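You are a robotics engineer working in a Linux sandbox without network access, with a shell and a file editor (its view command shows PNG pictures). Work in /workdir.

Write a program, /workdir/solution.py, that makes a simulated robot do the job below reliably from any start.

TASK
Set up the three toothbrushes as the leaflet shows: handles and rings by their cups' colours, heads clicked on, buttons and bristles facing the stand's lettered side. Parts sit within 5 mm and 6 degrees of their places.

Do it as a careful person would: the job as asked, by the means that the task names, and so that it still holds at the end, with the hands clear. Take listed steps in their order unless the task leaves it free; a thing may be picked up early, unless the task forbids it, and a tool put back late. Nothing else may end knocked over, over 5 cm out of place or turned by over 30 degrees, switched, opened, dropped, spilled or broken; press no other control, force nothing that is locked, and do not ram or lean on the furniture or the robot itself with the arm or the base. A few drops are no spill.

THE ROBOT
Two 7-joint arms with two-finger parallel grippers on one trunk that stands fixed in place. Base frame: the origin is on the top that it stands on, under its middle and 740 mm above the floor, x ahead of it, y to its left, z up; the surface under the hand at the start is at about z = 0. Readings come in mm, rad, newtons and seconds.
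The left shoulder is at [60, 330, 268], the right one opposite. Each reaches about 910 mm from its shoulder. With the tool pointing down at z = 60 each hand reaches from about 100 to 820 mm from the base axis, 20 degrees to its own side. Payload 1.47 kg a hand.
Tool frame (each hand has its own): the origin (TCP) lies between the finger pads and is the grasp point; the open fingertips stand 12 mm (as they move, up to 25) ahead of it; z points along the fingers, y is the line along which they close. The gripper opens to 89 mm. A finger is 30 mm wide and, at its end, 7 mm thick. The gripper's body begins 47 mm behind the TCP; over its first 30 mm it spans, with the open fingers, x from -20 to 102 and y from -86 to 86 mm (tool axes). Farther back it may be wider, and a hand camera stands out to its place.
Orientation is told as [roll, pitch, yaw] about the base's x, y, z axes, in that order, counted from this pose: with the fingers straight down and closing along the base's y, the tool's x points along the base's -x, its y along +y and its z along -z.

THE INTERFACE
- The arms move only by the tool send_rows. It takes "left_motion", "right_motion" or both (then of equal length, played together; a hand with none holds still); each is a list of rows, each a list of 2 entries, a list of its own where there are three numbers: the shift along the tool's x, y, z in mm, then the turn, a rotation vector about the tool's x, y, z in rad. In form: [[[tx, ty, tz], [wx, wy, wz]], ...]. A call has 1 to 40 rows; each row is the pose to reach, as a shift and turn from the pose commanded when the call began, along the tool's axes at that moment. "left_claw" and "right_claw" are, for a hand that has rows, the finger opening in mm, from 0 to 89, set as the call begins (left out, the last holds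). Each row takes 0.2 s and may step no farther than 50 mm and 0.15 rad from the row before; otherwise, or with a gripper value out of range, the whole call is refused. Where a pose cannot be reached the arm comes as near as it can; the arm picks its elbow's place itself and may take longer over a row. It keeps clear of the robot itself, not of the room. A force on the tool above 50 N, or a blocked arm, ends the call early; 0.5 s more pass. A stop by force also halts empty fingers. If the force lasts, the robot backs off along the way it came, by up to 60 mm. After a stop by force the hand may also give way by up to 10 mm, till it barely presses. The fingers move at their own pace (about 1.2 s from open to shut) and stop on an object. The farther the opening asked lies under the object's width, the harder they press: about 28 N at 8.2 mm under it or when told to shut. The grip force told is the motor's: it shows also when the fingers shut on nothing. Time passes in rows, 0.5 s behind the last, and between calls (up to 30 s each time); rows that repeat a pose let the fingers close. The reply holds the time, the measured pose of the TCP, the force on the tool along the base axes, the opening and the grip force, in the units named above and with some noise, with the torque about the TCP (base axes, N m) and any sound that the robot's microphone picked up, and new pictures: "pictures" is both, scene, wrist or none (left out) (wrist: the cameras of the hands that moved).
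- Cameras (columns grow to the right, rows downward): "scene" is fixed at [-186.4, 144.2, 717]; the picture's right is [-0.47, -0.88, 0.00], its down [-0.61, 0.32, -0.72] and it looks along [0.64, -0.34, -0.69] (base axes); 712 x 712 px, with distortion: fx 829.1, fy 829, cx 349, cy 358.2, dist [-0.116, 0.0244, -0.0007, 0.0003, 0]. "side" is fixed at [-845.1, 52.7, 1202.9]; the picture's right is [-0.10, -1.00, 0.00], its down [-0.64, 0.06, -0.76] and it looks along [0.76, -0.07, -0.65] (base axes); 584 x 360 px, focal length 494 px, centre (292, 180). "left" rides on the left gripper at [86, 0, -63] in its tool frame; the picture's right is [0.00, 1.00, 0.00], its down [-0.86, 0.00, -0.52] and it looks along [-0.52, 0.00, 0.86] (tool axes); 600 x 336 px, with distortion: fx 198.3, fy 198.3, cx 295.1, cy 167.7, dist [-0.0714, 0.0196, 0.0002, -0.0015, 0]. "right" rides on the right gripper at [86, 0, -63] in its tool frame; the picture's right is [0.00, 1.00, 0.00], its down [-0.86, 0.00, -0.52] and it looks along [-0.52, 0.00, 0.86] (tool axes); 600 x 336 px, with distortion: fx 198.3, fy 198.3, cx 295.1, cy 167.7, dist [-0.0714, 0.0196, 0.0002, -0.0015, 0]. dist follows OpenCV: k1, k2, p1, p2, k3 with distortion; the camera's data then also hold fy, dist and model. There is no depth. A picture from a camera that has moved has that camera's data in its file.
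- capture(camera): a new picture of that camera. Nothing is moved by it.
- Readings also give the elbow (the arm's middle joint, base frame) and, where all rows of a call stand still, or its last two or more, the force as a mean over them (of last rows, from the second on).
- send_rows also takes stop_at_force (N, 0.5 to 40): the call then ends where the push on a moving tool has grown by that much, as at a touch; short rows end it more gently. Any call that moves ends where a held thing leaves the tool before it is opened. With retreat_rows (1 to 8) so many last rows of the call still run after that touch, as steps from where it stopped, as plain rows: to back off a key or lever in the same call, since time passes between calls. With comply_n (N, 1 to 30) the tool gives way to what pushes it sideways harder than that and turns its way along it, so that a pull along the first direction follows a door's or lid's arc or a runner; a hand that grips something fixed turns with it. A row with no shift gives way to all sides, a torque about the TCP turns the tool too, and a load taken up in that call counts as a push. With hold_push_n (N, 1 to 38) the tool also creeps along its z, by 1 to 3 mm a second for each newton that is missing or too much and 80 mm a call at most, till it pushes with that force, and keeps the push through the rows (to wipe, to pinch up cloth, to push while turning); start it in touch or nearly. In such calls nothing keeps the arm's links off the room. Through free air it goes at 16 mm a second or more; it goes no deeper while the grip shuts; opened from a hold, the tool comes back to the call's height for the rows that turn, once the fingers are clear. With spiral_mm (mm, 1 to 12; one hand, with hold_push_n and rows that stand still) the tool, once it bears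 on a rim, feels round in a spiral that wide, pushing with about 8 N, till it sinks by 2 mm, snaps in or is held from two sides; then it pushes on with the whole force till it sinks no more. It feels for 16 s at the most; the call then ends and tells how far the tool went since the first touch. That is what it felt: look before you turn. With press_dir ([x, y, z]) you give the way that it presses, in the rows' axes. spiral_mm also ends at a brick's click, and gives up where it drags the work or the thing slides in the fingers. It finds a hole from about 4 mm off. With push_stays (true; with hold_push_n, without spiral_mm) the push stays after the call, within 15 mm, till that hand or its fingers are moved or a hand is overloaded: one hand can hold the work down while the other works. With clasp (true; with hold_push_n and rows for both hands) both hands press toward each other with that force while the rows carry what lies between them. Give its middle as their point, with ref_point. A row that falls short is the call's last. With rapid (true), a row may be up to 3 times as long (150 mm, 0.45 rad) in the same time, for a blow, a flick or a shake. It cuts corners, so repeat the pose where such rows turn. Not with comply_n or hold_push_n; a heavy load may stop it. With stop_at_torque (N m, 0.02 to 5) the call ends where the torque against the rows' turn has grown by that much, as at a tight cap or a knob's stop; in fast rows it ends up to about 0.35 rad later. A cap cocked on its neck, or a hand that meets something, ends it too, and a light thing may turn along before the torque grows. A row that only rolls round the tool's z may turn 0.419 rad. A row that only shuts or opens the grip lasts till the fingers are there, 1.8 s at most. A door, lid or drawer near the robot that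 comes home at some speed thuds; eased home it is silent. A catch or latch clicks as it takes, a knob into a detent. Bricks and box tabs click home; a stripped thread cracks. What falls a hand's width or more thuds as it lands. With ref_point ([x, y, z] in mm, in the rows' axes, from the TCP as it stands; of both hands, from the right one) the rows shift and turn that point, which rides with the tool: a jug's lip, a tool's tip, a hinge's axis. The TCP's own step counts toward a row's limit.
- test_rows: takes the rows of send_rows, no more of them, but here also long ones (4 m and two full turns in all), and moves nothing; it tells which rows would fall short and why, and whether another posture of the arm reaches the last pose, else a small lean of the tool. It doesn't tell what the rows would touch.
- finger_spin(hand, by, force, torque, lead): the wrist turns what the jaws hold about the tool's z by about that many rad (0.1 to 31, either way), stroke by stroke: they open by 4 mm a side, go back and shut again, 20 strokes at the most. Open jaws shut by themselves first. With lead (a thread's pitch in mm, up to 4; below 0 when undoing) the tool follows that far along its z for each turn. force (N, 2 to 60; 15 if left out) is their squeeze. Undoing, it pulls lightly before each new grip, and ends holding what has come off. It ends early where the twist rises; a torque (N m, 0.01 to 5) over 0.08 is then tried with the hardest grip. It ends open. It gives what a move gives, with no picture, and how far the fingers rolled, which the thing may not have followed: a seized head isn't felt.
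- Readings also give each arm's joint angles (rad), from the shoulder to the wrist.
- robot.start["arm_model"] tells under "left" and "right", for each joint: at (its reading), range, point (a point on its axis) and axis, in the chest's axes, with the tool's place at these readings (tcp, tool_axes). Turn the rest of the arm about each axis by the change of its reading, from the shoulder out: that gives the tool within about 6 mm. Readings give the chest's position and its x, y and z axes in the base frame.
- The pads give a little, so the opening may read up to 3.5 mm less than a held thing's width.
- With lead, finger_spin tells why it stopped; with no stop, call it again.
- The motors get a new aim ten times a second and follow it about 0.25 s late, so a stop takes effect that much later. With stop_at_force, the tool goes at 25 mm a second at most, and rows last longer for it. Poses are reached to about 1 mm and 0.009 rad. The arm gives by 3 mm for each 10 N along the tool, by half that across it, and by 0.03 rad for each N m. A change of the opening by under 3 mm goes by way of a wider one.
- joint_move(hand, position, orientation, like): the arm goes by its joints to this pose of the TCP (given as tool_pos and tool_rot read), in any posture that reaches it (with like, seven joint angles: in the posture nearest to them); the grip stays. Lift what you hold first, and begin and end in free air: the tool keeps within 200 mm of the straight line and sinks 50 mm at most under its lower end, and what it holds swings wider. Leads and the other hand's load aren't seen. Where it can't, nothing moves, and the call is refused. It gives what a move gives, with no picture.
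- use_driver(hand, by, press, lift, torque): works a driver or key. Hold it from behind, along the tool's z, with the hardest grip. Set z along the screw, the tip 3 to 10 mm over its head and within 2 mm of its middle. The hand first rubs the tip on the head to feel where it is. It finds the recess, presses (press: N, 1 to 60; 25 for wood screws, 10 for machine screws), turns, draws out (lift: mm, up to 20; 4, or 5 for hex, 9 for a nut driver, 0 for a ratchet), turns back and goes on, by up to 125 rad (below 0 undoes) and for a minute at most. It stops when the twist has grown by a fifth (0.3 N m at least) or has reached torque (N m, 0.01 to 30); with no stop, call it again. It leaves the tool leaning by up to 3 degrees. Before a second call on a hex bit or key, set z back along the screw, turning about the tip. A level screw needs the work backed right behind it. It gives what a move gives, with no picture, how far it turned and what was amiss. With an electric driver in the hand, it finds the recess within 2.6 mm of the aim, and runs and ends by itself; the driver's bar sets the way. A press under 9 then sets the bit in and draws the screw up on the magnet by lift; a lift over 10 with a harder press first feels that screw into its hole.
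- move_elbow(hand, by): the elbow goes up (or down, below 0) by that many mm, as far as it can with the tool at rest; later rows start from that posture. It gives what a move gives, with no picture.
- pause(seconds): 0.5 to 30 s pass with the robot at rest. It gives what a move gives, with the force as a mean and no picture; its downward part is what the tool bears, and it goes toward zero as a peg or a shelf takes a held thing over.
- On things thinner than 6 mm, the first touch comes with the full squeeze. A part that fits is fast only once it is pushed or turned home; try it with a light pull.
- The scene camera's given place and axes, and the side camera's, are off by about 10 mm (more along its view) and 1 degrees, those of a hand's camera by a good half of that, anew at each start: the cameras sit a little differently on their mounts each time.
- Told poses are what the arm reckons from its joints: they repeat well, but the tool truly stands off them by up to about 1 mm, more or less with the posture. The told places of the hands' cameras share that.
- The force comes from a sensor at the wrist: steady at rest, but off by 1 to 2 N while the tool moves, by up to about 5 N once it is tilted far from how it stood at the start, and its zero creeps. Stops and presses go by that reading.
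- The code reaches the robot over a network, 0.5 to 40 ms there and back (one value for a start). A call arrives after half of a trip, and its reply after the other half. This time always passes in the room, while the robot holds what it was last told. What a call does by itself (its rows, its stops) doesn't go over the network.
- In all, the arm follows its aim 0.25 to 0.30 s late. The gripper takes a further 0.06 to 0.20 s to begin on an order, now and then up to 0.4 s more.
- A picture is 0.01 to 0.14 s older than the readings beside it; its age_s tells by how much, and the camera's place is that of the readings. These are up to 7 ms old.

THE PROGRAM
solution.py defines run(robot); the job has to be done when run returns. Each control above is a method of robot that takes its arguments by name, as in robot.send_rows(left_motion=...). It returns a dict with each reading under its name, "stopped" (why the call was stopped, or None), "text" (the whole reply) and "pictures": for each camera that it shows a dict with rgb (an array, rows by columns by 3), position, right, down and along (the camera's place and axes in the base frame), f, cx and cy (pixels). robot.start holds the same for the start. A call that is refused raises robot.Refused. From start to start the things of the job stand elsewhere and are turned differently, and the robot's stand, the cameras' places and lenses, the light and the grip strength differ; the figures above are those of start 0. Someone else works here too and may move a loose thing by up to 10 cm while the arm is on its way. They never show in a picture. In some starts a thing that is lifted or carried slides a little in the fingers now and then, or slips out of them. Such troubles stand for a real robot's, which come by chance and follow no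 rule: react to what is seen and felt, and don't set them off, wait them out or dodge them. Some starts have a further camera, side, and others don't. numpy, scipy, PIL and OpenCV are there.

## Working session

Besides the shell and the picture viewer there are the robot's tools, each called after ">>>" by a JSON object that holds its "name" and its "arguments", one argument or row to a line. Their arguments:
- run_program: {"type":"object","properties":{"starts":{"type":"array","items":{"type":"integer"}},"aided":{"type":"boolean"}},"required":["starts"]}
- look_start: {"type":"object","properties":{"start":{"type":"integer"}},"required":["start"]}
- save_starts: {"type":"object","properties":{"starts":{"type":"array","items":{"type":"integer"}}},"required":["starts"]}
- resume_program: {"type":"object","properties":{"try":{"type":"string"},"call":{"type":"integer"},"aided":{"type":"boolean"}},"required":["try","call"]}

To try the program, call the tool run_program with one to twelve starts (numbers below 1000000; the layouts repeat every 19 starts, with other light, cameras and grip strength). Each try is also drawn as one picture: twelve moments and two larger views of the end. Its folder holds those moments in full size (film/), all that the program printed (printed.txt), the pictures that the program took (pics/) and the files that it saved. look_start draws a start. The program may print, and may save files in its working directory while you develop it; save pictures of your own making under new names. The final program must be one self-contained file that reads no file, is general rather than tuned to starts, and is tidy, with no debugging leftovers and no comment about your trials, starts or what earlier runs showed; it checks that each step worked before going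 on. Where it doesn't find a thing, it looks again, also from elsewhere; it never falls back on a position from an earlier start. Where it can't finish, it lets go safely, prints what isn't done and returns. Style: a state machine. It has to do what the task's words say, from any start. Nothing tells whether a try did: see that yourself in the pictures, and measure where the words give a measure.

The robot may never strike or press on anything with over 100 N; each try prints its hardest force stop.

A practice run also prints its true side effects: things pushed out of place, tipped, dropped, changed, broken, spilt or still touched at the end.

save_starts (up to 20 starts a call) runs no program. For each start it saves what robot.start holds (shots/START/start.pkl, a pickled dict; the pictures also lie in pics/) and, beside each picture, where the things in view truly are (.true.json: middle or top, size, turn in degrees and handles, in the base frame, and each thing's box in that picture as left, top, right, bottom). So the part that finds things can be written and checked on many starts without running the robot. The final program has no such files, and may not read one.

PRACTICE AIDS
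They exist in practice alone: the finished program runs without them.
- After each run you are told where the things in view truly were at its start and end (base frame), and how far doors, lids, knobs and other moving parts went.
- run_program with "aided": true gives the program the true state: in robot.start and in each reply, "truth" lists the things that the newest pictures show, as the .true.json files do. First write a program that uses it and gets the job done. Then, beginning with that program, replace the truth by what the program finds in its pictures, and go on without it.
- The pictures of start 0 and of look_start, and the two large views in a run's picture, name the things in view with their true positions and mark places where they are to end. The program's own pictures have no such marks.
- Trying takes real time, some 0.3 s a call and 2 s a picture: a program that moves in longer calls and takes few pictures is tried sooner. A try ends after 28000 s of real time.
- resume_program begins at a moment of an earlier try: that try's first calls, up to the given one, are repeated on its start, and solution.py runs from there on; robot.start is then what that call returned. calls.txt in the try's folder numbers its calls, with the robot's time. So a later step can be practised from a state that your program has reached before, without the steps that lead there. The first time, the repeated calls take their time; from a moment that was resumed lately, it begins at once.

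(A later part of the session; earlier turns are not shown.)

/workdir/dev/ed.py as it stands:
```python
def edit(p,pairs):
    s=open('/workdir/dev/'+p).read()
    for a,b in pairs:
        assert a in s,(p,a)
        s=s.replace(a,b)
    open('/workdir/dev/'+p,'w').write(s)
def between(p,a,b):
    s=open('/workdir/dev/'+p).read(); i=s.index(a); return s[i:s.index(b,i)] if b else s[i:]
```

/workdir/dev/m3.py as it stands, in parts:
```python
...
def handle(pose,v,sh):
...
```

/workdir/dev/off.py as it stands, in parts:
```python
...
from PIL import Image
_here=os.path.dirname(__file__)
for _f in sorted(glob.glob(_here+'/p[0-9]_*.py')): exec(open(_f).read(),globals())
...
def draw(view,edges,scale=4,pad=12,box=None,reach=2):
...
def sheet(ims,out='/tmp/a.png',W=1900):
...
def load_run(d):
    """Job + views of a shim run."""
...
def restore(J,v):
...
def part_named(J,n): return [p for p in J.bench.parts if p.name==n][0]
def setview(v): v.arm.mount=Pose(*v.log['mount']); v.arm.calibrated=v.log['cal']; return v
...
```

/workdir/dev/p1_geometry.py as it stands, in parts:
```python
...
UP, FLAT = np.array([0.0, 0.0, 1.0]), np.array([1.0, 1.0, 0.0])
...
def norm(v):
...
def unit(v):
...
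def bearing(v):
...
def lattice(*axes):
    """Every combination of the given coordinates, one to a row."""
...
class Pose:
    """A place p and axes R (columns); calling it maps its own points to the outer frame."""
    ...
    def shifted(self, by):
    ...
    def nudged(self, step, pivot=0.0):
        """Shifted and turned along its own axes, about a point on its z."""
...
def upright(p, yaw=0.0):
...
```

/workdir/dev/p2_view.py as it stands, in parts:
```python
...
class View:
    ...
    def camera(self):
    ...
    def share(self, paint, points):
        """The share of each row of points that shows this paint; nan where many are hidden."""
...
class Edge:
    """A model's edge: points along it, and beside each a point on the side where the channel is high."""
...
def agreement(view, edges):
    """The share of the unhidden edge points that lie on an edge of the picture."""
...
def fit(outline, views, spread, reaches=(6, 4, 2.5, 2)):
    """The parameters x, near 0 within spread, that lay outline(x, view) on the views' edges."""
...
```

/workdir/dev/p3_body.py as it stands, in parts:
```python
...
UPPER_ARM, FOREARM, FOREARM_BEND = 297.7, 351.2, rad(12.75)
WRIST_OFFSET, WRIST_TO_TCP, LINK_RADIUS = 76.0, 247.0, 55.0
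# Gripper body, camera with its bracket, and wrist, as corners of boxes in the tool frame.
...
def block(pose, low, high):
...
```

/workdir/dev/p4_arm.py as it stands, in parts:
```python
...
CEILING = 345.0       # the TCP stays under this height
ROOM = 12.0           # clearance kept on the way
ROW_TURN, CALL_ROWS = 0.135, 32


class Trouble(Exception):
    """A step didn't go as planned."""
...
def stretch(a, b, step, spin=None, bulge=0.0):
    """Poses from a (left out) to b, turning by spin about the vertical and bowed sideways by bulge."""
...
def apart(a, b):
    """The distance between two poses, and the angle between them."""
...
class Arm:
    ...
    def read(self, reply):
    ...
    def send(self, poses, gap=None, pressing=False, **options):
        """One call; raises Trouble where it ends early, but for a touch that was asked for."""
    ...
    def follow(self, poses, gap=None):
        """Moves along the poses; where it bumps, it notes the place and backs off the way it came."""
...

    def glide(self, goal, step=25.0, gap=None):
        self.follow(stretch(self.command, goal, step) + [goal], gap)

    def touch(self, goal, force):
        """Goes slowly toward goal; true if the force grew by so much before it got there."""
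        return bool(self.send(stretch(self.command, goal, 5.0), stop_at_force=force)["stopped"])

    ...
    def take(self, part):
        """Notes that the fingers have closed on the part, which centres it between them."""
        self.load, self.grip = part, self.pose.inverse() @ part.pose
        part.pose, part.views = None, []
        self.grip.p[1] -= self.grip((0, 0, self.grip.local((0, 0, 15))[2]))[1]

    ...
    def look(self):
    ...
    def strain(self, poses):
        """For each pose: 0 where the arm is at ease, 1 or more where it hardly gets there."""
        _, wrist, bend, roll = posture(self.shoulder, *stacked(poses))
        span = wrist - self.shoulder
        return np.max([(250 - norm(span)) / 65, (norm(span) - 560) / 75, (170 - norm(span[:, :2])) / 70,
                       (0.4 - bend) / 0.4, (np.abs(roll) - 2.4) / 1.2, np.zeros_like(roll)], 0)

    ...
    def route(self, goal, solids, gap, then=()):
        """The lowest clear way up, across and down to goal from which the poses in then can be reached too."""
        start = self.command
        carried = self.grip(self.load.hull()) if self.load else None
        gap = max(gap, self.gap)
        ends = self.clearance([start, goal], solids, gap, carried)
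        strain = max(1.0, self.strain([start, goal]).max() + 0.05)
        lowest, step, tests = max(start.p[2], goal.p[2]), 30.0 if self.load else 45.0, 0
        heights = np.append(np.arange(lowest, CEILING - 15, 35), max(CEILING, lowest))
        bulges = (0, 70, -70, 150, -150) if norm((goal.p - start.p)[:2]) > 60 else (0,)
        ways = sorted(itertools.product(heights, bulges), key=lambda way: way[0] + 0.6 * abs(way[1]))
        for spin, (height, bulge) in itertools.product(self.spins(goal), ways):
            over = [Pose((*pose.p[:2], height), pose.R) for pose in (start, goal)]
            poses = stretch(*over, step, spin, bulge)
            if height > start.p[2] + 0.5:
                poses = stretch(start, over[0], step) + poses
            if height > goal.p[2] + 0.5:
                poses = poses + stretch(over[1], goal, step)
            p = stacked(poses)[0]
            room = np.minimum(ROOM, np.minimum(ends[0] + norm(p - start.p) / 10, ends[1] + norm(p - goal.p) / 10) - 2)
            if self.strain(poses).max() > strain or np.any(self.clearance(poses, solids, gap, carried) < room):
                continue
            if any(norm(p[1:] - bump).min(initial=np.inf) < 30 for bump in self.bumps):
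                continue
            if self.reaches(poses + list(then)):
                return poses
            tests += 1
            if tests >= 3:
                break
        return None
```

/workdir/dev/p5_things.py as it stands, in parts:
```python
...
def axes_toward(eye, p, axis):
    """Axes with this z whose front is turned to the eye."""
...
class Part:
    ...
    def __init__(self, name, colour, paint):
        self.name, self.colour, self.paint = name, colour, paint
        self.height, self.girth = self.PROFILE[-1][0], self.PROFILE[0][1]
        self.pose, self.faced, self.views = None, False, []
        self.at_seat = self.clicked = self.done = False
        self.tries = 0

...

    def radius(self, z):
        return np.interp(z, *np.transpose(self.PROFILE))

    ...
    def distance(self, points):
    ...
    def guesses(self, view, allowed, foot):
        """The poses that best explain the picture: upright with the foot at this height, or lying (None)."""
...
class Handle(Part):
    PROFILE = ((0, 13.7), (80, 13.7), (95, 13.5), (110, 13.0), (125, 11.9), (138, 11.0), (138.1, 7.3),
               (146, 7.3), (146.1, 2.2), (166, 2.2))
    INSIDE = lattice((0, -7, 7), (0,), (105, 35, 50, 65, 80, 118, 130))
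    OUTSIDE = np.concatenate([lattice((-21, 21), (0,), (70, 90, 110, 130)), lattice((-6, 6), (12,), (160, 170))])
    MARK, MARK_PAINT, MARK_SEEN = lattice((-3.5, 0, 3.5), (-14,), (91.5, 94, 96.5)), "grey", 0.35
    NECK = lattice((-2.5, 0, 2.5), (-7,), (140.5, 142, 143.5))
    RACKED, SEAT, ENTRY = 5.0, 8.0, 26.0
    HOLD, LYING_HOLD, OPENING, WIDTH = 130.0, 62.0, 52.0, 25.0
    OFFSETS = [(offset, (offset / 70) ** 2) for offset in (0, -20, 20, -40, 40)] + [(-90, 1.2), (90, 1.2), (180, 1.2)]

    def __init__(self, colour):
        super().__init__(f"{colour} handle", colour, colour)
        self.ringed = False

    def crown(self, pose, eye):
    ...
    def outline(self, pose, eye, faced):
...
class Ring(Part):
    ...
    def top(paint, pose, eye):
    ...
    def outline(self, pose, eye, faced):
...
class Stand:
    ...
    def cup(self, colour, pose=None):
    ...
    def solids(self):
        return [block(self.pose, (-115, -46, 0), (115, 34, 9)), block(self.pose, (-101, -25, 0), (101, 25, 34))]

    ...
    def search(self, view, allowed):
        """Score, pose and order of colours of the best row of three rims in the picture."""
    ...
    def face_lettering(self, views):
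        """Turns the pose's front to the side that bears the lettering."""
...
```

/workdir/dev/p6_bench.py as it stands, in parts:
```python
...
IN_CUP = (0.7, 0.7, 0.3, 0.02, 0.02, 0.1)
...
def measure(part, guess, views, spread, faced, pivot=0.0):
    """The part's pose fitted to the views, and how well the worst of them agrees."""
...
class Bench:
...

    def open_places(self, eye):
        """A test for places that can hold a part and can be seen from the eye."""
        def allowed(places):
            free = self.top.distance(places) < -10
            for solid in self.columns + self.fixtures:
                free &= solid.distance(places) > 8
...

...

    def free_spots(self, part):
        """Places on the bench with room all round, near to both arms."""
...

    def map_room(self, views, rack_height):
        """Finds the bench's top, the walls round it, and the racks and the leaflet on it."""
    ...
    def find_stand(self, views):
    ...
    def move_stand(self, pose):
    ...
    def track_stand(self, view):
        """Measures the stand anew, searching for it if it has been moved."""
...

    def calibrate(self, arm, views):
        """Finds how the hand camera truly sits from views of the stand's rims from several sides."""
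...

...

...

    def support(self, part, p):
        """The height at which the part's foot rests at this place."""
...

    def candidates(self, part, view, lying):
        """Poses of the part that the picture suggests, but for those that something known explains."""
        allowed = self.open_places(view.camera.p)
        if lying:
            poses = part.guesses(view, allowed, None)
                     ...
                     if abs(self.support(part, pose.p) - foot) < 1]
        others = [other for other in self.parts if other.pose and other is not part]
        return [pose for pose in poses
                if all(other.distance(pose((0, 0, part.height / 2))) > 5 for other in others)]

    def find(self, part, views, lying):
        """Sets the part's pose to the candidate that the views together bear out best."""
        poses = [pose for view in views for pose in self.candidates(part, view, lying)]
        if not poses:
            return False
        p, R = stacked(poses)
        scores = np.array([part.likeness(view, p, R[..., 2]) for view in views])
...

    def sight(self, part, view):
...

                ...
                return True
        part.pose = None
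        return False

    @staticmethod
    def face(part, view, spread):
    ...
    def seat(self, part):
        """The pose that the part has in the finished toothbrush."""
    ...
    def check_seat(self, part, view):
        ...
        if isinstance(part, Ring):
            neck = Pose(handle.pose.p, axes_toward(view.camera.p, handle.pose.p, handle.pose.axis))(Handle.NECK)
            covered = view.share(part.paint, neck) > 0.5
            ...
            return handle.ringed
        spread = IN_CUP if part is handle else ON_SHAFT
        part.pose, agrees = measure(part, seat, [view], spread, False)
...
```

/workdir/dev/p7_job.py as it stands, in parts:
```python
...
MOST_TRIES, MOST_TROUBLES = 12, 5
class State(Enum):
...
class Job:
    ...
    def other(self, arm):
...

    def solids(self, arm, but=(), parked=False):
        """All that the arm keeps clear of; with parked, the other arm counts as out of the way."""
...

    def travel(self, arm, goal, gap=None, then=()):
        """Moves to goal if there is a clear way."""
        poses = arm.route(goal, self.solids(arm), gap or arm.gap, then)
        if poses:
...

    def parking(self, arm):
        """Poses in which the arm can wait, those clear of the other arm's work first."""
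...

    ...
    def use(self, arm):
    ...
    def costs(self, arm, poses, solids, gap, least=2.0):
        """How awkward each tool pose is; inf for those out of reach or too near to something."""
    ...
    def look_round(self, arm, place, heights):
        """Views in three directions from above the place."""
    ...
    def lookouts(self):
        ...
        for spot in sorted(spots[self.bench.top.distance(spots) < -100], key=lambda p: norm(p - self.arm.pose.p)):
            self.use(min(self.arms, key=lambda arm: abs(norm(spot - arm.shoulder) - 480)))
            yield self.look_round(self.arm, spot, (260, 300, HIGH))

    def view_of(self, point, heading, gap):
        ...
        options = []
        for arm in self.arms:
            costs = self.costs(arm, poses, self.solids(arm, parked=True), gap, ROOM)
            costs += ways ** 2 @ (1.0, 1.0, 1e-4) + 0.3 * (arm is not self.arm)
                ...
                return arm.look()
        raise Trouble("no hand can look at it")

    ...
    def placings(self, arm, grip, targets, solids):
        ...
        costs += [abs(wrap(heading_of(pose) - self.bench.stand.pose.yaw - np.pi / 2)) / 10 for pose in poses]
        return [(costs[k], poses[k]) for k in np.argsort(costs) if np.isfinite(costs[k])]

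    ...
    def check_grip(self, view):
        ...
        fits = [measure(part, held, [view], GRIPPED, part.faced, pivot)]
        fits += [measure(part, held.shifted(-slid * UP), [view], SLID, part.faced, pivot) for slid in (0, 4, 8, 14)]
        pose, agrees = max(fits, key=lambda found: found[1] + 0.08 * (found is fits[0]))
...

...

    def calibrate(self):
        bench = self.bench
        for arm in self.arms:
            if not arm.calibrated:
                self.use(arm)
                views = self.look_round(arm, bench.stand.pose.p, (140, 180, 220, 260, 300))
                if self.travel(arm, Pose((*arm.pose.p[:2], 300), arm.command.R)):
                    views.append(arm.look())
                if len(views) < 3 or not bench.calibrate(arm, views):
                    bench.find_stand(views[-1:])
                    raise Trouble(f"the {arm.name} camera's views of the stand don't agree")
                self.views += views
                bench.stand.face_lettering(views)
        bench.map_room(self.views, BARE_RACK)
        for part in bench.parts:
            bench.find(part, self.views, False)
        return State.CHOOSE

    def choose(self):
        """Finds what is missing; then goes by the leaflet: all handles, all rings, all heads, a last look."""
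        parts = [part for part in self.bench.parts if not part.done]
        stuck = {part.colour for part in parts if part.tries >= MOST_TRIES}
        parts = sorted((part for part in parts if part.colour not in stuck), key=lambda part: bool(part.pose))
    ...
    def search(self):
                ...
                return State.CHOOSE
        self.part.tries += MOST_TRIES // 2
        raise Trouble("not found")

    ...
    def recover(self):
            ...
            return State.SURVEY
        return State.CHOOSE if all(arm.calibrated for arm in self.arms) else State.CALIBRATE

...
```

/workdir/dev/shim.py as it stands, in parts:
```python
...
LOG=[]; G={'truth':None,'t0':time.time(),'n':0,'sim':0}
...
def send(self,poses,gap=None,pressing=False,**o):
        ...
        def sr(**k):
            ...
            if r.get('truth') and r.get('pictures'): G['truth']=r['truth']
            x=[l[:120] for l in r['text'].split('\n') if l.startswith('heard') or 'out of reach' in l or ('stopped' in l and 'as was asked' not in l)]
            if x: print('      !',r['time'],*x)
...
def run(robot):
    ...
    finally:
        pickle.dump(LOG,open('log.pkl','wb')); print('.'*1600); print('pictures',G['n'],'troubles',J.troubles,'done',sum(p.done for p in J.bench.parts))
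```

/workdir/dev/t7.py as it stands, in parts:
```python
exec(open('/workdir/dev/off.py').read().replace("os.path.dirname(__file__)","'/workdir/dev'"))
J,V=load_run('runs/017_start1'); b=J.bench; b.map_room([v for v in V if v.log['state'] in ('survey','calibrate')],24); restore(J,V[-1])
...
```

>>> {"name": "run_program", "arguments": {
  "starts": [1,2,4,5],
  "aided": true
}}

```text
start 1: the program ran to its end; ended at 544 s after 296 calls; force stops 0; side effects: none; picture: runs/018_start1/film.png
truly, at the start (base frame, mm): charging stand middle [407.0, -133.0, 17.0], turned -80.0 degrees; pink toothbrush handle middle [445.0, 165.0, 88.0], turned -60.0 degrees; pink ring middle [305.0, -241.0, 4.0], turned 166.0 degrees; yellow toothbrush handle middle [445.0, 95.0, 88.0], turned -115.0 degrees; yellow ring middle [361.0, 84.0, 4.0], turned 60.0 degrees; teal toothbrush handle middle [445.0, 235.0, 88.0], turned -80.0 degrees; teal ring middle [266.0, -74.0, 4.0], turned 54.0 degrees; brush head middle [443.0, -294.0, 52.0], turned -110.0 degrees; brush head middle [443.0, -355.0, 52.0], turned -75.0 degrees; brush head middle [444.0, -416.0, 52.0], turned -55.0 degrees; leaflet middle [619.0, -85.0, 133.0], turned -90.0 degrees
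truly, at the end (base frame, mm): charging stand middle [407.0, -133.0, 17.0], turned -80.0 degrees; pink toothbrush handle middle [399.0, -56.0, 91.0], turned -80.0 degrees; pink ring middle [399.0, -56.0, 150.0], turned 135.0 degrees; yellow toothbrush handle middle [412.0, -132.0, 91.0], turned -81.0 degrees; yellow ring middle [413.0, -133.0, 150.0], turned -143.0 degrees; teal toothbrush handle middle [426.0, -206.0, 91.0], turned -78.0 degrees; teal ring middle [427.0, -206.0, 150.0], turned -159.0 degrees; brush head middle [411.0, -132.0, 194.0], turned -78.0 degrees; brush head middle [398.0, -56.0, 194.0], turned -79.0 degrees; brush head middle [425.0, -207.0, 194.0], turned -80.0 degrees
ew [1.4, -1.2] True
[527s/609] inspect head for the pink handle
    #51 pink handle IN_CUP+ a=0.70 d=[-0. -0.  0.] err [-1.3  0.3  0.1] yaw 0.8 tilt 0.1/0
    #51 head for the pin ON_SHAFT a=0.89 d=[ 0.8 -1.1  0.8] err [-1.  -0.5  0.4] yaw -0.7 tilt 0.1/0
    #51 head for the pin ON_SHAFT+ a=0.87 d=[ 0.1 -0.1  0.2] err [-0.9 -0.6  0.6] yaw 0.1 tilt 0.3/0
    seated True right askew [0.4, 0.8] True
[531s/613] inspect head for the yellow handle
    #52 yellow handle IN_CUP+ a=0.76 d=[-0.1  0.1  0. ] err [-0.6  0.4  0.2] yaw 1.7 tilt 0.7/0
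    #52 head for the yel ON_SHAFT a=0.92 d=[ 0.3 -0.9  0.3] err [-0.8 -0.7 -0.1] yaw -1.6 tilt 0.1/0
    #52 head for the yel ON_SHAFT+ a=0.94 d=[ 0.  -0.1  0.1] err [-0.7 -0.7 -0. ] yaw 2.5 tilt 0.2/0
    seated True right askew [0.3, 4.1] True
[534s/616] finish head for the yellow handle
The three toothbrushes are set up.
................................................................................................................................................................................................................................................................................................................................................................................................................................................................................................................................................................................................................................................................................................................................................................................................................................................................................................................................................................................................................................................................................................................................................................................................................................................................................................................................................................................................................................................................................................................................................................................................................................................................
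pictures 53 troubles 0 done 9

start 2: the program ran to its end; ended at 354 s after 213 calls; force stops 0; side effects: none; picture: runs/018_start2/film.png
truly, at the start (base frame, mm): charging stand middle [375.0, -178.0, 17.0], turned 109.0 degrees; pink toothbrush handle middle [269.0, 78.0, 88.0], turned -15.0 degrees; pink ring middle [451.0, -356.0, 4.0], turned 159.0 degrees; yellow toothbrush handle middle [318.0, 28.0, 88.0], turned -70.0 degrees; yellow ring middle [202.0, -184.0, 4.0], turned -162.0 degrees; teal toothbrush handle middle [219.0, 127.0, 88.0], turned -35.0 degrees; teal ring middle [317.0, -313.0, 4.0], turned 131.0 degrees; brush head middle [592.0, -248.0, 52.0], turned -65.0 degrees; brush head middle [636.0, -291.0, 52.0], turned -30.0 degrees; brush head middle [678.0, -334.0, 52.0], turned -10.0 degrees; leaflet middle [622.0, -42.0, 133.0], turned -41.0 degrees
truly, at the end (base frame, mm): charging stand middle [375.0, -178.0, 17.0], turned 109.0 degrees; pink toothbrush handle middle [395.0, -253.0, 91.0], turned 109.0 degrees; pink ring middle [395.0, -253.0, 150.0], turned -145.0 degrees; yellow toothbrush handle middle [369.0, -180.0, 91.0], turned 108.0 degrees; yellow ring middle [369.0, -180.0, 150.0], turned -28.0 degrees; teal toothbrush handle middle [344.0, -109.0, 91.0], turned 111.0 degrees; teal ring middle [345.0, -109.0, 150.0], turned 166.0 degrees; brush head middle [592.0, -248.0, 52.0], turned -65.0 degrees; brush head middle [636.0, -291.0, 52.0], turned -30.0 degrees; brush head middle [678.0, -334.0, 52.0], turned -10.0 degrees
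inspect teal ring
    #35 teal handle IN_CUP+ a=0.84 d=[-0.  -0.1 -0. ] err [ 0.8 -0.4 -0.1] yaw -1.5 tilt 0.1/0
    seated False right askew [-0.0] False
[312s/381] search teal ring
    #36 teal ring LYING a=0.77 d=[4.6 2.  0. ] err [ -19.3   -1.2 -147.8] tilt 92.7/0
[325s/395] locate teal ring
locate (teal ring): no hand can look at it
[325s/395] recover teal ring
[330s/399] locate teal ring
locate (teal ring): no hand can look at it
[330s/399] recover teal ring
[334s/403] locate teal ring
locate (teal ring): no hand can look at it
[334s/403] recover teal ring
[339s/407] locate teal ring
locate (teal ring): no hand can look at it
[339s/408] recover teal ring
[344s/411] locate teal ring
locate (teal ring): no hand can look at it
[344s/412] finish teal ring
Not done: teal ring, head for the yellow handle, head for the pink handle, head for the teal handle.
...........................................................................................................................................................................................................................................................................................................................................................................................................................................................................................................................................................................................................................................................................................................................................................................................................................................................................................................................................................................................................................................................................................................................................................................................................................................................................................................................................................................................................................................................................................................................................................................................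.....................................................................
pictures 39 troubles 5 done 5

start 4: the program ran to its end; ended at 76 s after 106 calls; force stops 0; side effects: none; picture: runs/018_start4/film.png
truly, at the start (base frame, mm): charging stand middle [424.0, 255.0, 17.0], turned -151.0 degrees; pink toothbrush handle middle [445.0, 465.0, 88.0], turned -60.0 degrees; pink ring middle [245.0, 181.0, 4.0], turned -178.0 degrees; yellow toothbrush handle middle [445.0, 395.0, 88.0], turned -115.0 degrees; yellow ring middle [294.0, 392.0, 4.0], turned -30.0 degrees; teal toothbrush handle middle [445.0, 535.0, 88.0], turned -80.0 degrees; teal ring middle [168.0, 267.0, 4.0], turned -50.0 degrees; brush head middle [443.0, 6.0, 52.0], turned -110.0 degrees; brush head middle [443.0, -55.0, 52.0], turned -75.0 degrees; brush head middle [444.0, -116.0, 52.0], turned -55.0 degrees; leaflet middle [655.0, 114.0, 133.0], turned -90.0 degrees
truly, at the end (base frame, mm): charging stand middle [424.0, 255.0, 17.0], turned -151.0 degrees; pink toothbrush handle middle [445.0, 465.0, 88.0], turned -60.0 degrees; pink ring middle [245.0, 181.0, 4.0], turned -178.0 degrees; yellow toothbrush handle middle [445.0, 395.0, 88.0], turned -115.0 degrees; yellow ring middle [294.0, 392.0, 4.0], turned -30.0 degrees; teal toothbrush handle middle [445.0, 535.0, 88.0], turned -80.0 degrees; teal ring middle [168.0, 267.0, 4.0], turned -50.0 degrees; brush head middle [443.0, 6.0, 52.0], turned -110.0 degrees; brush head middle [443.0, -55.0, 52.0], turned -75.0 degrees; brush head middle [444.0, -116.0, 52.0], turned -55.0 degrees
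[0s/0] survey 
[24s/29] calibrate 
calibrate: the right camera's views of the stand don't agree
[49s/62] recover 
[54s/66] calibrate 
calibrate: the right camera's views of the stand don't agree
[56s/75] recover 
[60s/79] calibrate 
calibrate: the right camera's views of the stand don't agree
[63s/89] recover 
[67s/93] calibrate 
calibrate: the right camera's views of the stand don't agree
[70s/102] recover 
[74s/105] calibrate 
calibrate: the right camera's views of the stand don't agree
[76s/113] finish 
Not done: yellow handle, pink handle, teal handle, yellow ring, pink ring, teal ring, head for the yellow handle, head for the pink handle, head for the teal handle.
................................................................................................................................................................................................................................................................................................................................................................................................................................................................................................................................................................................................................................................................................................................................................................................................................................................................................................................................................................................................................................................................................................................................................................................................................................................................................................................................................................................................................................................................................................................................................................................................................................................................
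pictures 15 troubles 5 done 0

start 5: the program ran to its end; ended at 266 s after 164 calls; force stops 2, the hardest at 60 N; side effects: none; picture: runs/018_start5/film.png
truly, at the start (base frame, mm): charging stand middle [286.0, -102.0, 17.0], turned 17.0 degrees; pink toothbrush handle middle [127.0, 148.0, 88.0], turned -15.0 degrees; pink ring middle [206.0, -258.0, 4.0], turned -79.0 degrees; yellow toothbrush handle middle [177.0, 99.0, 88.0], turned -70.0 degrees; yellow ring middle [213.0, 35.0, 4.0], turned -40.0 degrees; teal toothbrush handle middle [78.0, 198.0, 88.0], turned -35.0 degrees; teal ring middle [130.0, -168.0, 4.0], turned 131.0 degrees; brush head middle [451.0, -178.0, 52.0], turned -65.0 degrees; brush head middle [494.0, -221.0, 52.0], turned -30.0 degrees; brush head middle [537.0, -263.0, 52.0], turned -10.0 degrees; leaflet middle [522.0, 35.0, 133.0], turned -38.0 degrees
truly, at the end (base frame, mm): charging stand middle [286.0, -102.0, 17.0], turned 17.0 degrees; pink toothbrush handle middle [212.0, -118.0, 91.0], turned 16.0 degrees; pink ring middle [206.0, -258.0, 4.0], turned -79.0 degrees; yellow toothbrush handle middle [284.0, -97.0, 91.0], turned 16.0 degrees; yellow ring middle [213.0, 35.0, 4.0], turned -40.0 degrees; teal toothbrush handle middle [364.0, -314.0, 83.0], turned -126.0 degrees; teal ring middle [130.0, -168.0, 4.0], turned 131.0 degrees; brush head middle [451.0, -178.0, 52.0], turned -65.0 degrees; brush head middle [494.0, -221.0, 52.0], turned -30.0 degrees; brush head middle [537.0, -263.0, 52.0], turned -10.0 degrees; leaflet middle [533.0, 28.0, 133.0], turned -38.0 degrees
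andle
      ! 245.5 stopped in row 2 (left hand): the force on the tool passed its limit at 57 N (the readings are from after the stop); the
place (teal handle): stopped in row 2 (left hand): the force on the tool passed its limit at 57 N (the readings are from after the stop); the commanded pose is now the measured one
[246s/325] recover teal handle
[246s/330] place teal handle
place (teal handle): there is no way to its place
[246s/333] finish teal handle
      ! 262.6 stopped in row 11 (left hand): the arm was blocked (forearm on something outside); the commanded pose is now the measure
finish: stopped in row 11 (left hand): the arm was blocked (forearm on something outside); the commanded pose is now the measured one
Not done: teal handle, yellow ring, pink ring, teal ring, head for the yellow handle, head for the pink handle, head for the teal handle.
...........................................................................................................................................................................................................................................................................................................................................................................................................................................................................................................................................................................................................................................................................................................................................................................................................................................................................................................................................................................................................................................................................................................................................................................................................................................................................................................................................................................................................................................................................................................................................................................................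.....................................................................
pictures 28 troubles 5 done 2
```

```bash
cd /workdir; grep -v '^\.\.\.\.' runs/018_start5/printed.txt | cut -c1-140 | sed -n '2,200p' | grep -v STANDING | tail -42; grep -c . runs/018_start4/calls.txt; sed -n '19,45p' runs/018_start4/calls.txt | tr '\n' ';'
```

```text
    grip [ 0.4 -0.9  0.4] [ 0.1 -0.5 -1.9] err [-0.4 -0.5  0.1] yaw 0.4 tilt 0.4/1
    push True [ 0.5 -0.2  0.2] F [ 0.2 -0.6  0.5] gap 24.4
[171s/215] inspect pink handle
    #21 pink handle IN_CUP a=0.92 d=[-0.2 -0.   0. ] err [-0.3 -0.5  0. ] yaw 0.7 tilt 0.3/0
    #21 pink handle IN_CUP+ a=0.94 d=[-0.2 -0.1  0. ] err [-0.3 -0.5  0.1] yaw 0.9 tilt 0.3/0
    seated True left askew [0.2, 0.2] True
[174s/221] locate teal handle
[178s/226] pick teal handle
    hover left [20. 24.] roll 0.63 unreachable 3
[194s/249] place teal handle
    #24 teal handle GRIPPED+ a=0.37 d=[-1.8  4.3  0.1] err [ 0.5 -0.5 45.1] yaw -17.6 tilt 1.3/1
    grip [0. 0. 0.] [0. 0. 0.] err [ 0.8 -2.9 45.1] yaw -17.5 tilt 0.3/1
    push False [ 0.3 -1.2 45.2] F [-0.2 -1.   0.6] gap 4.3
    #25 teal handle GRIPPED+ a=0.37 d=[-2.5  3.9  0.1] err [ 0.5  0.3 45.2] yaw -16.6 tilt 1.6/1
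    grip [0. 0. 0.] [0. 0. 0.] err [ 1.1 -2.  45.2] yaw -16.6 tilt 0.1/1
    push False [-0.3  0.2 45.2] F [-0.6 -1.1  1. ] gap 4.3
    #26 teal handle GRIPPED+ a=0.42 d=[-3.   4.7  0.2] err [ 0.   0.6 45.2] yaw -17.1 tilt 2.2/1
    grip [0. 0. 0.] [0. 0. 0.] err [ 1.  -1.9 45.1] yaw -17.1 tilt 0.2/1
    push False [-0.2  0.3 45.1] F [-0.1 -0.4  0.8] gap 4.3
    #27 teal handle GRIPPED+ a=0.43 d=[-3.5  5.5  0.3] err [-0.5  0.7 45.2] yaw -16.0 tilt 2.6/1
    grip [0. 0. 0.] [0. 0. 0.] err [ 0.7 -2.2 45.1] yaw -16.0 tilt 0.1/1
    push False [ 0.2 -0.4 45.2] F [ 0.  -1.1  0.2] gap 4.3
place (teal handle): it doesn't go into its place
[217s/288] recover teal handle
[217s/292] place teal handle
      ! 225.5 stopped in row 19 (left hand): the force on the tool passed its limit at 60 N (the readings are from after the stop); th
place (teal handle): stopped in row 19 (left hand): the force on the tool passed its limit at 60 N (the readings are from after the stop); t
[229s/302] recover teal handle
[229s/305] place teal handle
place (teal handle): the left hand fell short of its aim
[239s/316] recover teal handle
[239s/319] place teal handle
      ! 245.5 stopped in row 2 (left hand): the force on the tool passed its limit at 57 N (the readings are from after the stop); the
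place (teal handle): stopped in row 2 (left hand): the force on the tool passed its limit at 57 N (the readings are from after the stop); th
[246s/325] recover teal handle
[246s/330] place teal handle
place (teal handle): there is no way to its place
[246s/333] finish teal handle
      ! 262.6 stopped in row 11 (left hand): the arm was blocked (forearm on something outside); the commanded pose is now the measure
finish: stopped in row 11 (left hand): the arm was blocked (forearm on something outside); the commanded pose is now the measured one
Not done: teal handle, yellow ring, pink ring, teal ring, head for the yellow handle, head for the pink handle, head for the teal handle.
pictures 28 troubles 5 done 2
106
19 25.9 s test_rows;20 28.1 s send_rows;21 28.1 s test_rows;22 31.4 s send_rows;23 32.2 s send_rows;24 32.2 s test_rows;25 35.8 s send_rows;26 36.5 s send_rows;27 36.6 s test_rows;28 40.1 s send_rows;29 40.9 s send_rows;30 41.0 s test_rows;31 42.5 s send_rows;32 43.2 s send_rows;33 44.3 s test_rows;34 46.8 s send_rows;35 47.0 s test_rows;36 47.0 s test_rows;37 47.1 s test_rows;38 47.3 s test_rows;39 47.3 s test_rows;40 47.4 s test_rows;41 47.5 s test_rows;42 47.6 s test_rows;43 47.6 s test_rows;44 47.7 s test_rows;45 48.4 s send_rows;
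```

View /workdir/runs/018_start5/film.png

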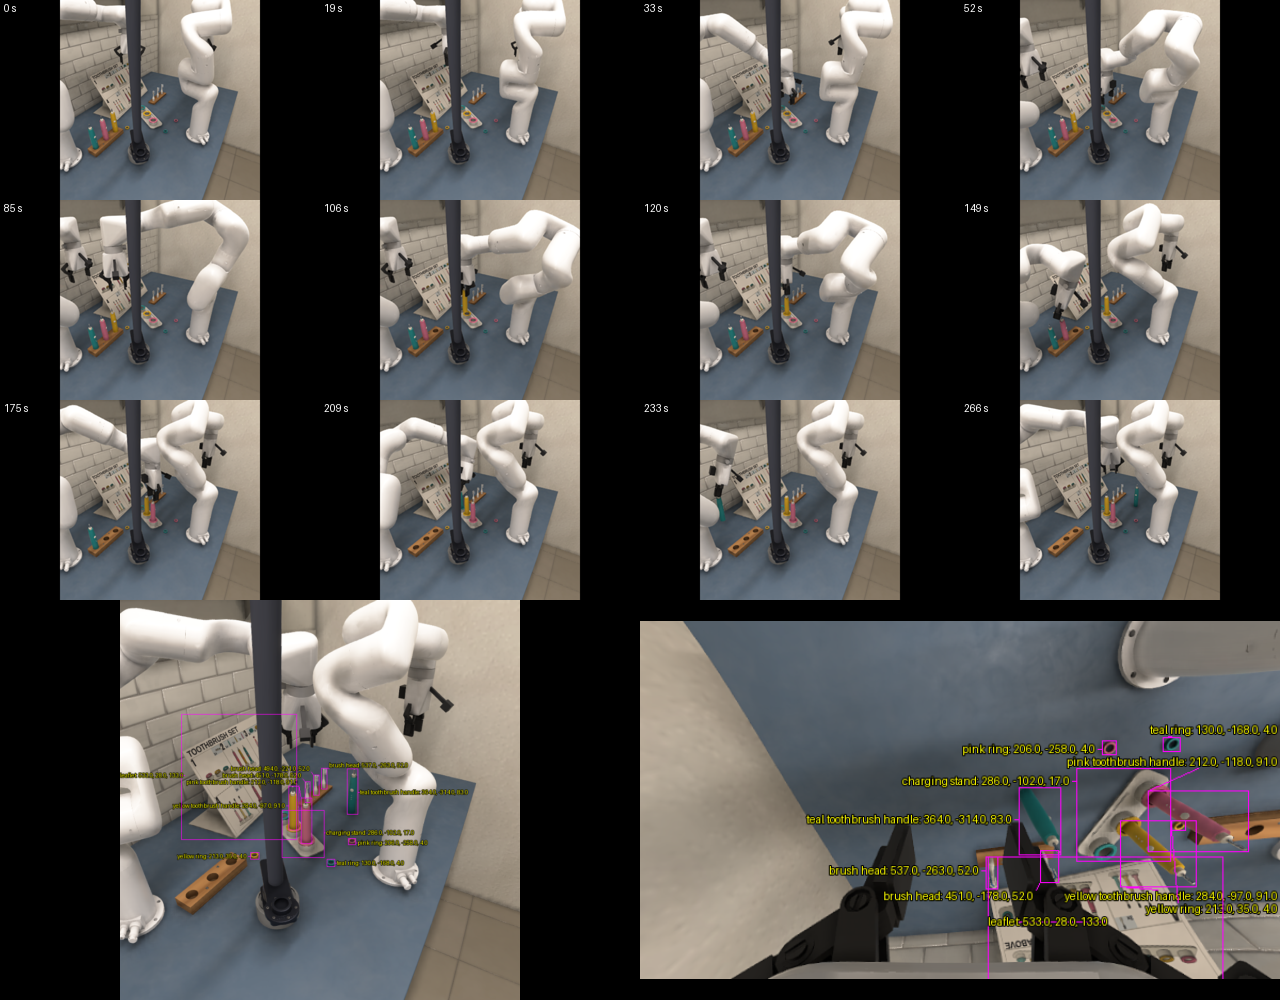

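```bash
cd /workdir; cat > dev/t4.py <<'EOF'
exec(open('/workdir/dev/off.py').read().replace("os.path.dirname(__file__)","'/workdir/dev'"))
ims=[]
for d in ('018_start1','018_start2'):
  J,V=load_run('runs/'+d); b=J.bench
  for v in V:
    if v.log['state']=='inspect' and 'head' not in v.log['part']:
        setview(v); restore(J,v); p=part_named(J,v.log['part']); h=b.handles[p.colour]; h.at_seat=True; b.track_stand(v)
        h.pose,a=measure(h,b.seat(h),[v],IN_CUP,True); r=b.rings[p.colour]; seat=b.seat(r)
        neck=Pose(h.pose.p, axes_toward(v.camera.p,h.pose.p,h.pose.axis))(Handle.NECK)
        print(d,v.k,p.name,round(a,2),v.share(p.paint,neck).round(2),[round(agreement(v,Ring.top(p.paint,seat.shifted(z*UP),v.camera.p)),2) for z in (-8,0,8)],np.degrees(np.arcsin(unit(v.camera.p-seat.p)[2])).round())
        if p is r:
            im=draw(v,Ring.top(p.paint,seat,v.camera.p)+[Edge(p.paint,neck,neck+1)],6,pad=14); ims.append(im)
sheet(ims,W=1600)
EOF
python3 dev/t4.py | sed 's/np.float..//g;s/array//g'
```

```text
018_start1 17 yellow handle 0.9 0.02 [(0.72), (0.06), (0.06)] 56.0
018_start1 21 pink handle 0.93 0.0 [(0.67), (0.22), (0.06)] 55.0
018_start1 25 teal handle 1.0 0.0 [(0.67), (0.06), (0.17)] 45.0
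018_start1 28 teal handle 0.88 0.0 [(0.67), (0.11), (0.06)] 56.0
018_start1 31 yellow ring 0.72 1.0 [(0.11), (0.94), (0.11)] 61.0
018_start1 34 pink ring 0.75 0.74 [(0.22), (0.83), (0.11)] 61.0
018_start1 37 teal ring 0.87 0.73 [(0.33), (0.72), (0.0)] 53.0
018_start2 17 yellow handle 0.96 0.04 [(0.83), (0.28), (0.11)] 55.0
018_start2 22 pink handle 0.93 0.0 [(0.67), (0.11), (0.06)] 55.0
018_start2 26 teal handle 0.97 0.0 [(0.67), (0.11), (0.06)] 55.0
018_start2 29 yellow ring 0.78 0.92 [(0.33), (0.89), (0.11)] 61.0
018_start2 32 pink ring 0.78 1.0 [(0.22), (1.0), (0.22)] 61.0
018_start2 35 teal ring 0.85 0.34 [(0.28), (1.0), (0.11)] 61.0
```

View /tmp/a.png

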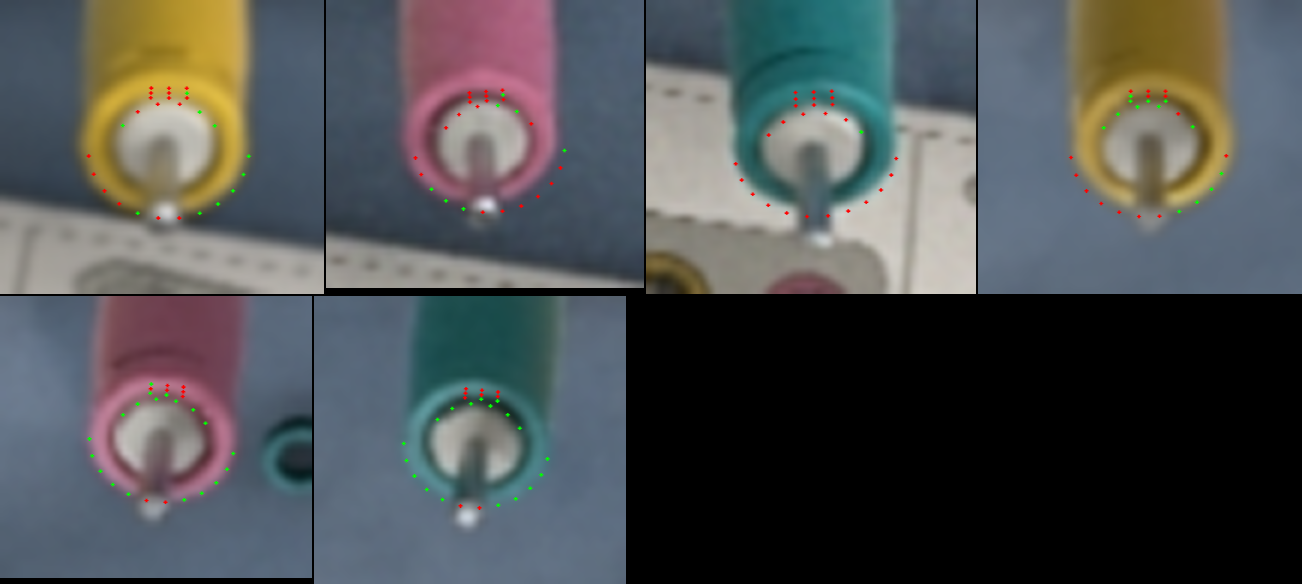

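```bash
cd /workdir; python3 - <<'EOF'
exec(open('/workdir/dev/ed.py').read())
edit('p5_things.py',[("    NECK = lattice((-2.5, 0, 2.5), (-7,), (140.5, 142, 143.5))\n",""),
 ("        self.pose, self.faced, self.views = None, False, []\n","        self.pose, self.faced, self.views, self.decoys = None, False, [], []\n"),
 ("    def radius(self, z):",'''    def forget(self):
        """It isn't where it seemed to be."""
        self.decoys.append(self.pose((0, 0, self.height / 2)))
        self.pose = None

    def radius(self, z):'''),
 ("        return [block(self.pose, (-115, -46, 0), (115, 34, 9)), block(self.pose, (-101, -25, 0), (101, 25, 34))]",
  '''        """The plate and the three cups."""
        return ([block(self.pose, (-115, -46, 0), (115, 34, 9))]
                + [block(self.cup(colour), (-24, -24, 0), (24, 24, 34)) for colour in self.order])''')])
edit('p6_bench.py',[
 (between('p6_bench.py','            neck = Pose(','        spread = IN_CUP'),'''            # The handle's crown is its bare shoulder, or the ring on that, or the ring perched on the neck.
            crown = np.argmax([agreement(view, Ring.top(part.paint, seat.shifted(z * UP), view.camera.p))
                               for z in (-8, 0, 8)])
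            part.pose, handle.ringed = (None, seat, seat.shifted(8 * UP))[crown], crown == 1
            return handle.ringed
'''),
 (between('p6_bench.py','    def open_places(','    def free_spots('),'''    def open_places(self, eye, known=()):
        """A test for places that can hold a part and aren't hidden from the eye by the leaflet or known things."""
        screens = [*known, self.leaflet.solid()] if self.leaflet else known

        def allowed(places):
            free = self.top.distance(places) < -10
            for solid in self.columns + self.fixtures:
                free &= solid.distance(places) > 8
            sight = (eye - places) / np.maximum(eye[2] - places[:, 2:], 1)
            for rise, screen in itertools.product((0, 10, 20, *range(30, 270, 12)), screens):
                free[free] = screen.distance(places[free] + rise * sight[free]) > 2
            return free

        return allowed

'''),
 (between('p6_bench.py','        allowed = self.open_places(view.camera.p)\n        if lying','    def find(self, part'),'''        others = [other for other in self.parts if other.pose and other is not part]
        allowed = self.open_places(view.camera.p, others + self.stand.solids()[part.paint != "white":])
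        if lying:
            poses = part.guesses(view, allowed, None)
        else:
            poses = [pose for foot in {0.0, Handle.SEAT, part.RACKED} for pose in part.guesses(view, allowed, foot)
                     if abs(self.support(part, pose.p) - foot) < 1]
        return [pose for pose in poses if all(norm(pose((0, 0, part.height / 2)) - p) > 15 for p in part.decoys)]

'''),
 ("        part.pose = None\n        return False\n\n    @staticmethod","        part.forget()\n        return False\n\n    @staticmethod"),
 (between('p6_bench.py','    def calibrate(self','    def support('),'''    def calibrate(self, arm, views, stand_known):
        """Finds how the hand camera truly sits from views of the stand's rims from several sides."""
        arm.mount = Pose()
        seen = [(view, *self.stand.search(view, self.open_places(view.camera.p))[:2]) for view in views]
        seen = [(view, pose) for view, score, pose in seen if score > 0.65]
        if len(seen) < (2 if stand_known else 3):
            return False
        views = [view for view, _ in seen]
        # A first guess at the stand's place and the camera's shift, from where each view puts the stand.
        terms = [np.hstack([np.eye(2), -view.camera.R[:2]]) for view in views] + [np.eye(2, 5) * 10 * stand_known]
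        places = [pose.p[:2] for _, pose in seen] + [self.stand.pose.p[:2] * 10 * stand_known]
        rough = np.linalg.lstsq(np.vstack(terms), np.concatenate(places), rcond=0.01 if stand_known else 0.05)[0]
        yaw, play = bearing(sum(pose.R[:, 0] for _, pose in seen)), 0.3 if stand_known else 10

        def stand_pose(x):
            arm.mount = Pose(rough[2:]).nudged(x)
            return upright((*rough[:2] + x[6:8], 0), yaw + x[8])

        x = fit(lambda x, view: self.stand.outline(stand_pose(x), view.camera.p), views,
                (8, 8, 8, 0.01, 0.01, 0.01, play, play, 0.05), (8, 6, 4, 3, 2))
        pose = stand_pose(x)
        arm.calibrated = all(agreement(view, self.stand.outline(pose, view.camera.p)) > 0.75 for view in views)
        if arm.calibrated:
            self.move_stand(pose)
        return arm.calibrated

''')])
edit('p4_arm.py',[
 ("part.pose, part.views = None, []","part.pose, part.views, part.decoys = None, [], []"),
 ("(np.abs(roll) - 2.4) / 1.2","(np.abs(roll) - 2.3) / 0.95"),
 ("        lowest, step, tests = max(start.p[2], goal.p[2]), 30.0 if self.load else 45.0, 0\n",
  '''        lowest, step, tests = max(start.p[2], goal.p[2]), 30.0 if self.load else 45.0, 0
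        if self.load and norm((goal.p - start.p) * FLAT) > 40:
            lowest = max(lowest, *(pose.p[2] - pose(carried)[:, 2].min() + CARRIED for pose in (start, goal)))
'''),
 ("ROOM = 12.0           # clearance kept on the way\n","ROOM = 12.0           # clearance kept on the way\nCARRIED = 75.0        # a carried part stays so high over the bench\n"),
 ("    def glide(self",'''    def carry(self, poses):
        """Moves along the poses, and feels its way down at their end in case the load has slid."""
        top = np.argmax([norm((pose.p - poses[-1].p) * FLAT) < 0.01 and pose.p[2] > poses[-1].p[2] for pose in poses])
        if top and apart(poses[top], poses[-1])[1] < 1e-3:
            self.follow(poses[:top + 1])
            self.touch(poses[-1], 6)
        else:
            self.follow(poses)

    def glide(self'''),
 ("        return bool(self.send(stretch(self.command, goal, 5.0), stop_at_force=force)[\"stopped\"])",
  "        step = max(5.0, norm(goal.p - self.command.p) / CALL_ROWS)\n        return bool(self.send(stretch(self.command, goal, step), stop_at_force=force)[\"stopped\"])")])
# route returns the way and a flag instead of being re-derived
edit('p4_arm.py',[(between('p4_arm.py','    def carry(self','    def glide(self'),''),
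 ('''            if height > goal.p[2] + 0.5:
                poses = poses + stretch(over[1], goal, step)
''','''            across = poses
            poses = across + stretch(over[1], goal, step)
'''),
 ("                return poses\n            tests","                return across\n            tests"),
 ('"""The lowest clear way up, across and down to goal from which the poses in then can be reached too."""','"""The lowest clear way up and across to above goal, from where goal and the poses in then are in reach."""'),
 ("            poses = stretch(*over, step, spin, bulge)\n            if height > start.p[2] + 0.5:\n                poses = stretch(start, over[0], step) + poses\n            across = poses\n",
  "            across = stretch(start, over[0], step) + stretch(*over, step, spin, bulge)\n")])
edit('p3_body.py',[("76.0, 247.0, 55.0","76.0, 247.0, 75.0")])
edit('p7_job.py',[
 (between('p7_job.py','        poses = arm.route(goal','    def parking('),'''        way = arm.route(goal, self.solids(arm), gap or arm.gap, then)
        if way and arm.load:
            arm.follow(way)
            arm.touch(goal, 6)      # the load may have slid down
        elif way:
            arm.follow(way + stretch(way[-1], goal, 35.0), gap)
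        return bool(way)

'''),
 ("    def solids(self, arm",'''    def workers(self):
        return [arm for arm in self.arms if arm.calibrated]

    def solids(self, arm'''),
 ("        for arm in self.arms:\n            costs = self.costs(arm, poses, self.solids(arm, parked","        for arm in self.workers():\n            costs = self.costs(arm, poses, self.solids(arm, parked"),
 ("        for arm in self.arms:\n            solids = self.solids(arm, [part,","        for arm in self.workers():\n            solids = self.solids(arm, [part,"),
 ("self.use(min(self.arms, key","self.use(min(self.workers() or self.arms, key"),
 ("        raise Trouble(\"no hand can look at it\")","        if not self.part.at_seat:\n            self.part.forget()\n        raise Trouble(\"no hand can look at it\")"),
 (between('p7_job.py','    def calibrate(self','        bench.map_room(self.views, BARE'),'''    def calibrate(self):
        bench = self.bench
        arms = sorted(self.arms, key=lambda arm: abs(norm(bench.stand.pose.p - arm.shoulder) - 500))
        for arm in arms * 2:
            if arm.calibrated:
                continue
            self.use(arm)
            reach = (bench.stand.pose.p - arm.shoulder) * FLAT
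            place = arm.shoulder + unit(reach) * np.clip(norm(reach), 290, 580)
            views = self.look_round(arm, place, (140, 180, 220, 260, 300))
            if self.travel(arm, Pose((*arm.pose.p[:2], 280), arm.command.R)):
                views.append(arm.look())
            if bench.calibrate(arm, views, bool(self.workers())):
                self.views += views
                bench.stand.face_lettering([view for view in self.views if view.arm.calibrated])
            elif not self.workers():
                bench.find_stand(views)
        if not self.workers():
            raise Trouble("the views of the stand don't agree")
        self.arm = self.arm if self.arm.calibrated else self.workers()[0]
        self.views = [view for view in self.views if view.arm.calibrated]
'''),
 ("        self.part.tries += MOST_TRIES // 2\n","        self.part.tries += MOST_TRIES // 3\n        self.part.at_seat, self.part.decoys = self.bench.handles[self.part.colour].done, []\n"),
 ("for slid in (0, 4, 8, 14)]","for slid in range(0, part.height // 3, 5)]"),
 ("return State.CHOOSE if all(arm.calibrated for arm in self.arms) else State.CALIBRATE","return State.CHOOSE if part else State.CALIBRATE"),
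 ("        return [(costs[k], poses[k]) for k in np.argsort(costs)","        costs += [norm(pose.p - arm.pose.p) / 1500 * self.setting_down for pose in poses]\n        return [(costs[k], poses[k]) for k in np.argsort(costs)")])
edit('shim.py',[("            x=[l[:120]","            for n in ('left','right'):\n                if n+'_motion' in k: ELB.append((n,r[n+'_tool_pos'],r[n+'_tool_rot'],r[n+'_elbow'],r[n+'_joint angles'],r['time']))\n            x=[l[:120]"),
 ("LOG=[];","LOG=[]; ELB=[];"),("pickle.dump(LOG,open('log.pkl','wb'));","pickle.dump(LOG,open('log.pkl','wb')); pickle.dump(ELB,open('elb.pkl','wb'));")])
EOF
sed -n '/def route/,$p' dev/p4_arm.py; python3 dev/build.py dev/shim.py
```

```text
    def route(self, goal, solids, gap, then=()):
        """The lowest clear way up and across to above goal, from where goal and the poses in then are in reach."""
        start = self.command
        carried = self.grip(self.load.hull()) if self.load else None
        gap = max(gap, self.gap)
        ends = self.clearance([start, goal], solids, gap, carried)
        strain = max(1.0, self.strain([start, goal]).max() + 0.05)
        lowest, step, tests = max(start.p[2], goal.p[2]), 30.0 if self.load else 45.0, 0
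        if self.load and norm((goal.p - start.p) * FLAT) > 40:
            lowest = max(lowest, *(pose.p[2] - pose(carried)[:, 2].min() + CARRIED for pose in (start, goal)))
        heights = np.append(np.arange(lowest, CEILING - 15, 35), max(CEILING, lowest))
        bulges = (0, 70, -70, 150, -150) if norm((goal.p - start.p)[:2]) > 60 else (0,)
        ways = sorted(itertools.product(heights, bulges), key=lambda way: way[0] + 0.6 * abs(way[1]))
        for spin, (height, bulge) in itertools.product(self.spins(goal), ways):
            over = [Pose((*pose.p[:2], height), pose.R) for pose in (start, goal)]
            across = stretch(start, over[0], step) + stretch(*over, step, spin, bulge)
            poses = across + stretch(over[1], goal, step)
            p = stacked(poses)[0]
            room = np.minimum(ROOM, np.minimum(ends[0] + norm(p - start.p) / 10, ends[1] + norm(p - goal.p) / 10) - 2)
            if self.strain(poses).max() > strain or np.any(self.clearance(poses, solids, gap, carried) < room):
                continue
            if any(norm(p[1:] - bump).min(initial=np.inf) < 30 for bump in self.bumps):
                continue
            if self.reaches(poses + list(then)):
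                return across
            tests += 1
            if tests >= 3:
                break
        return None
1669 lines
```

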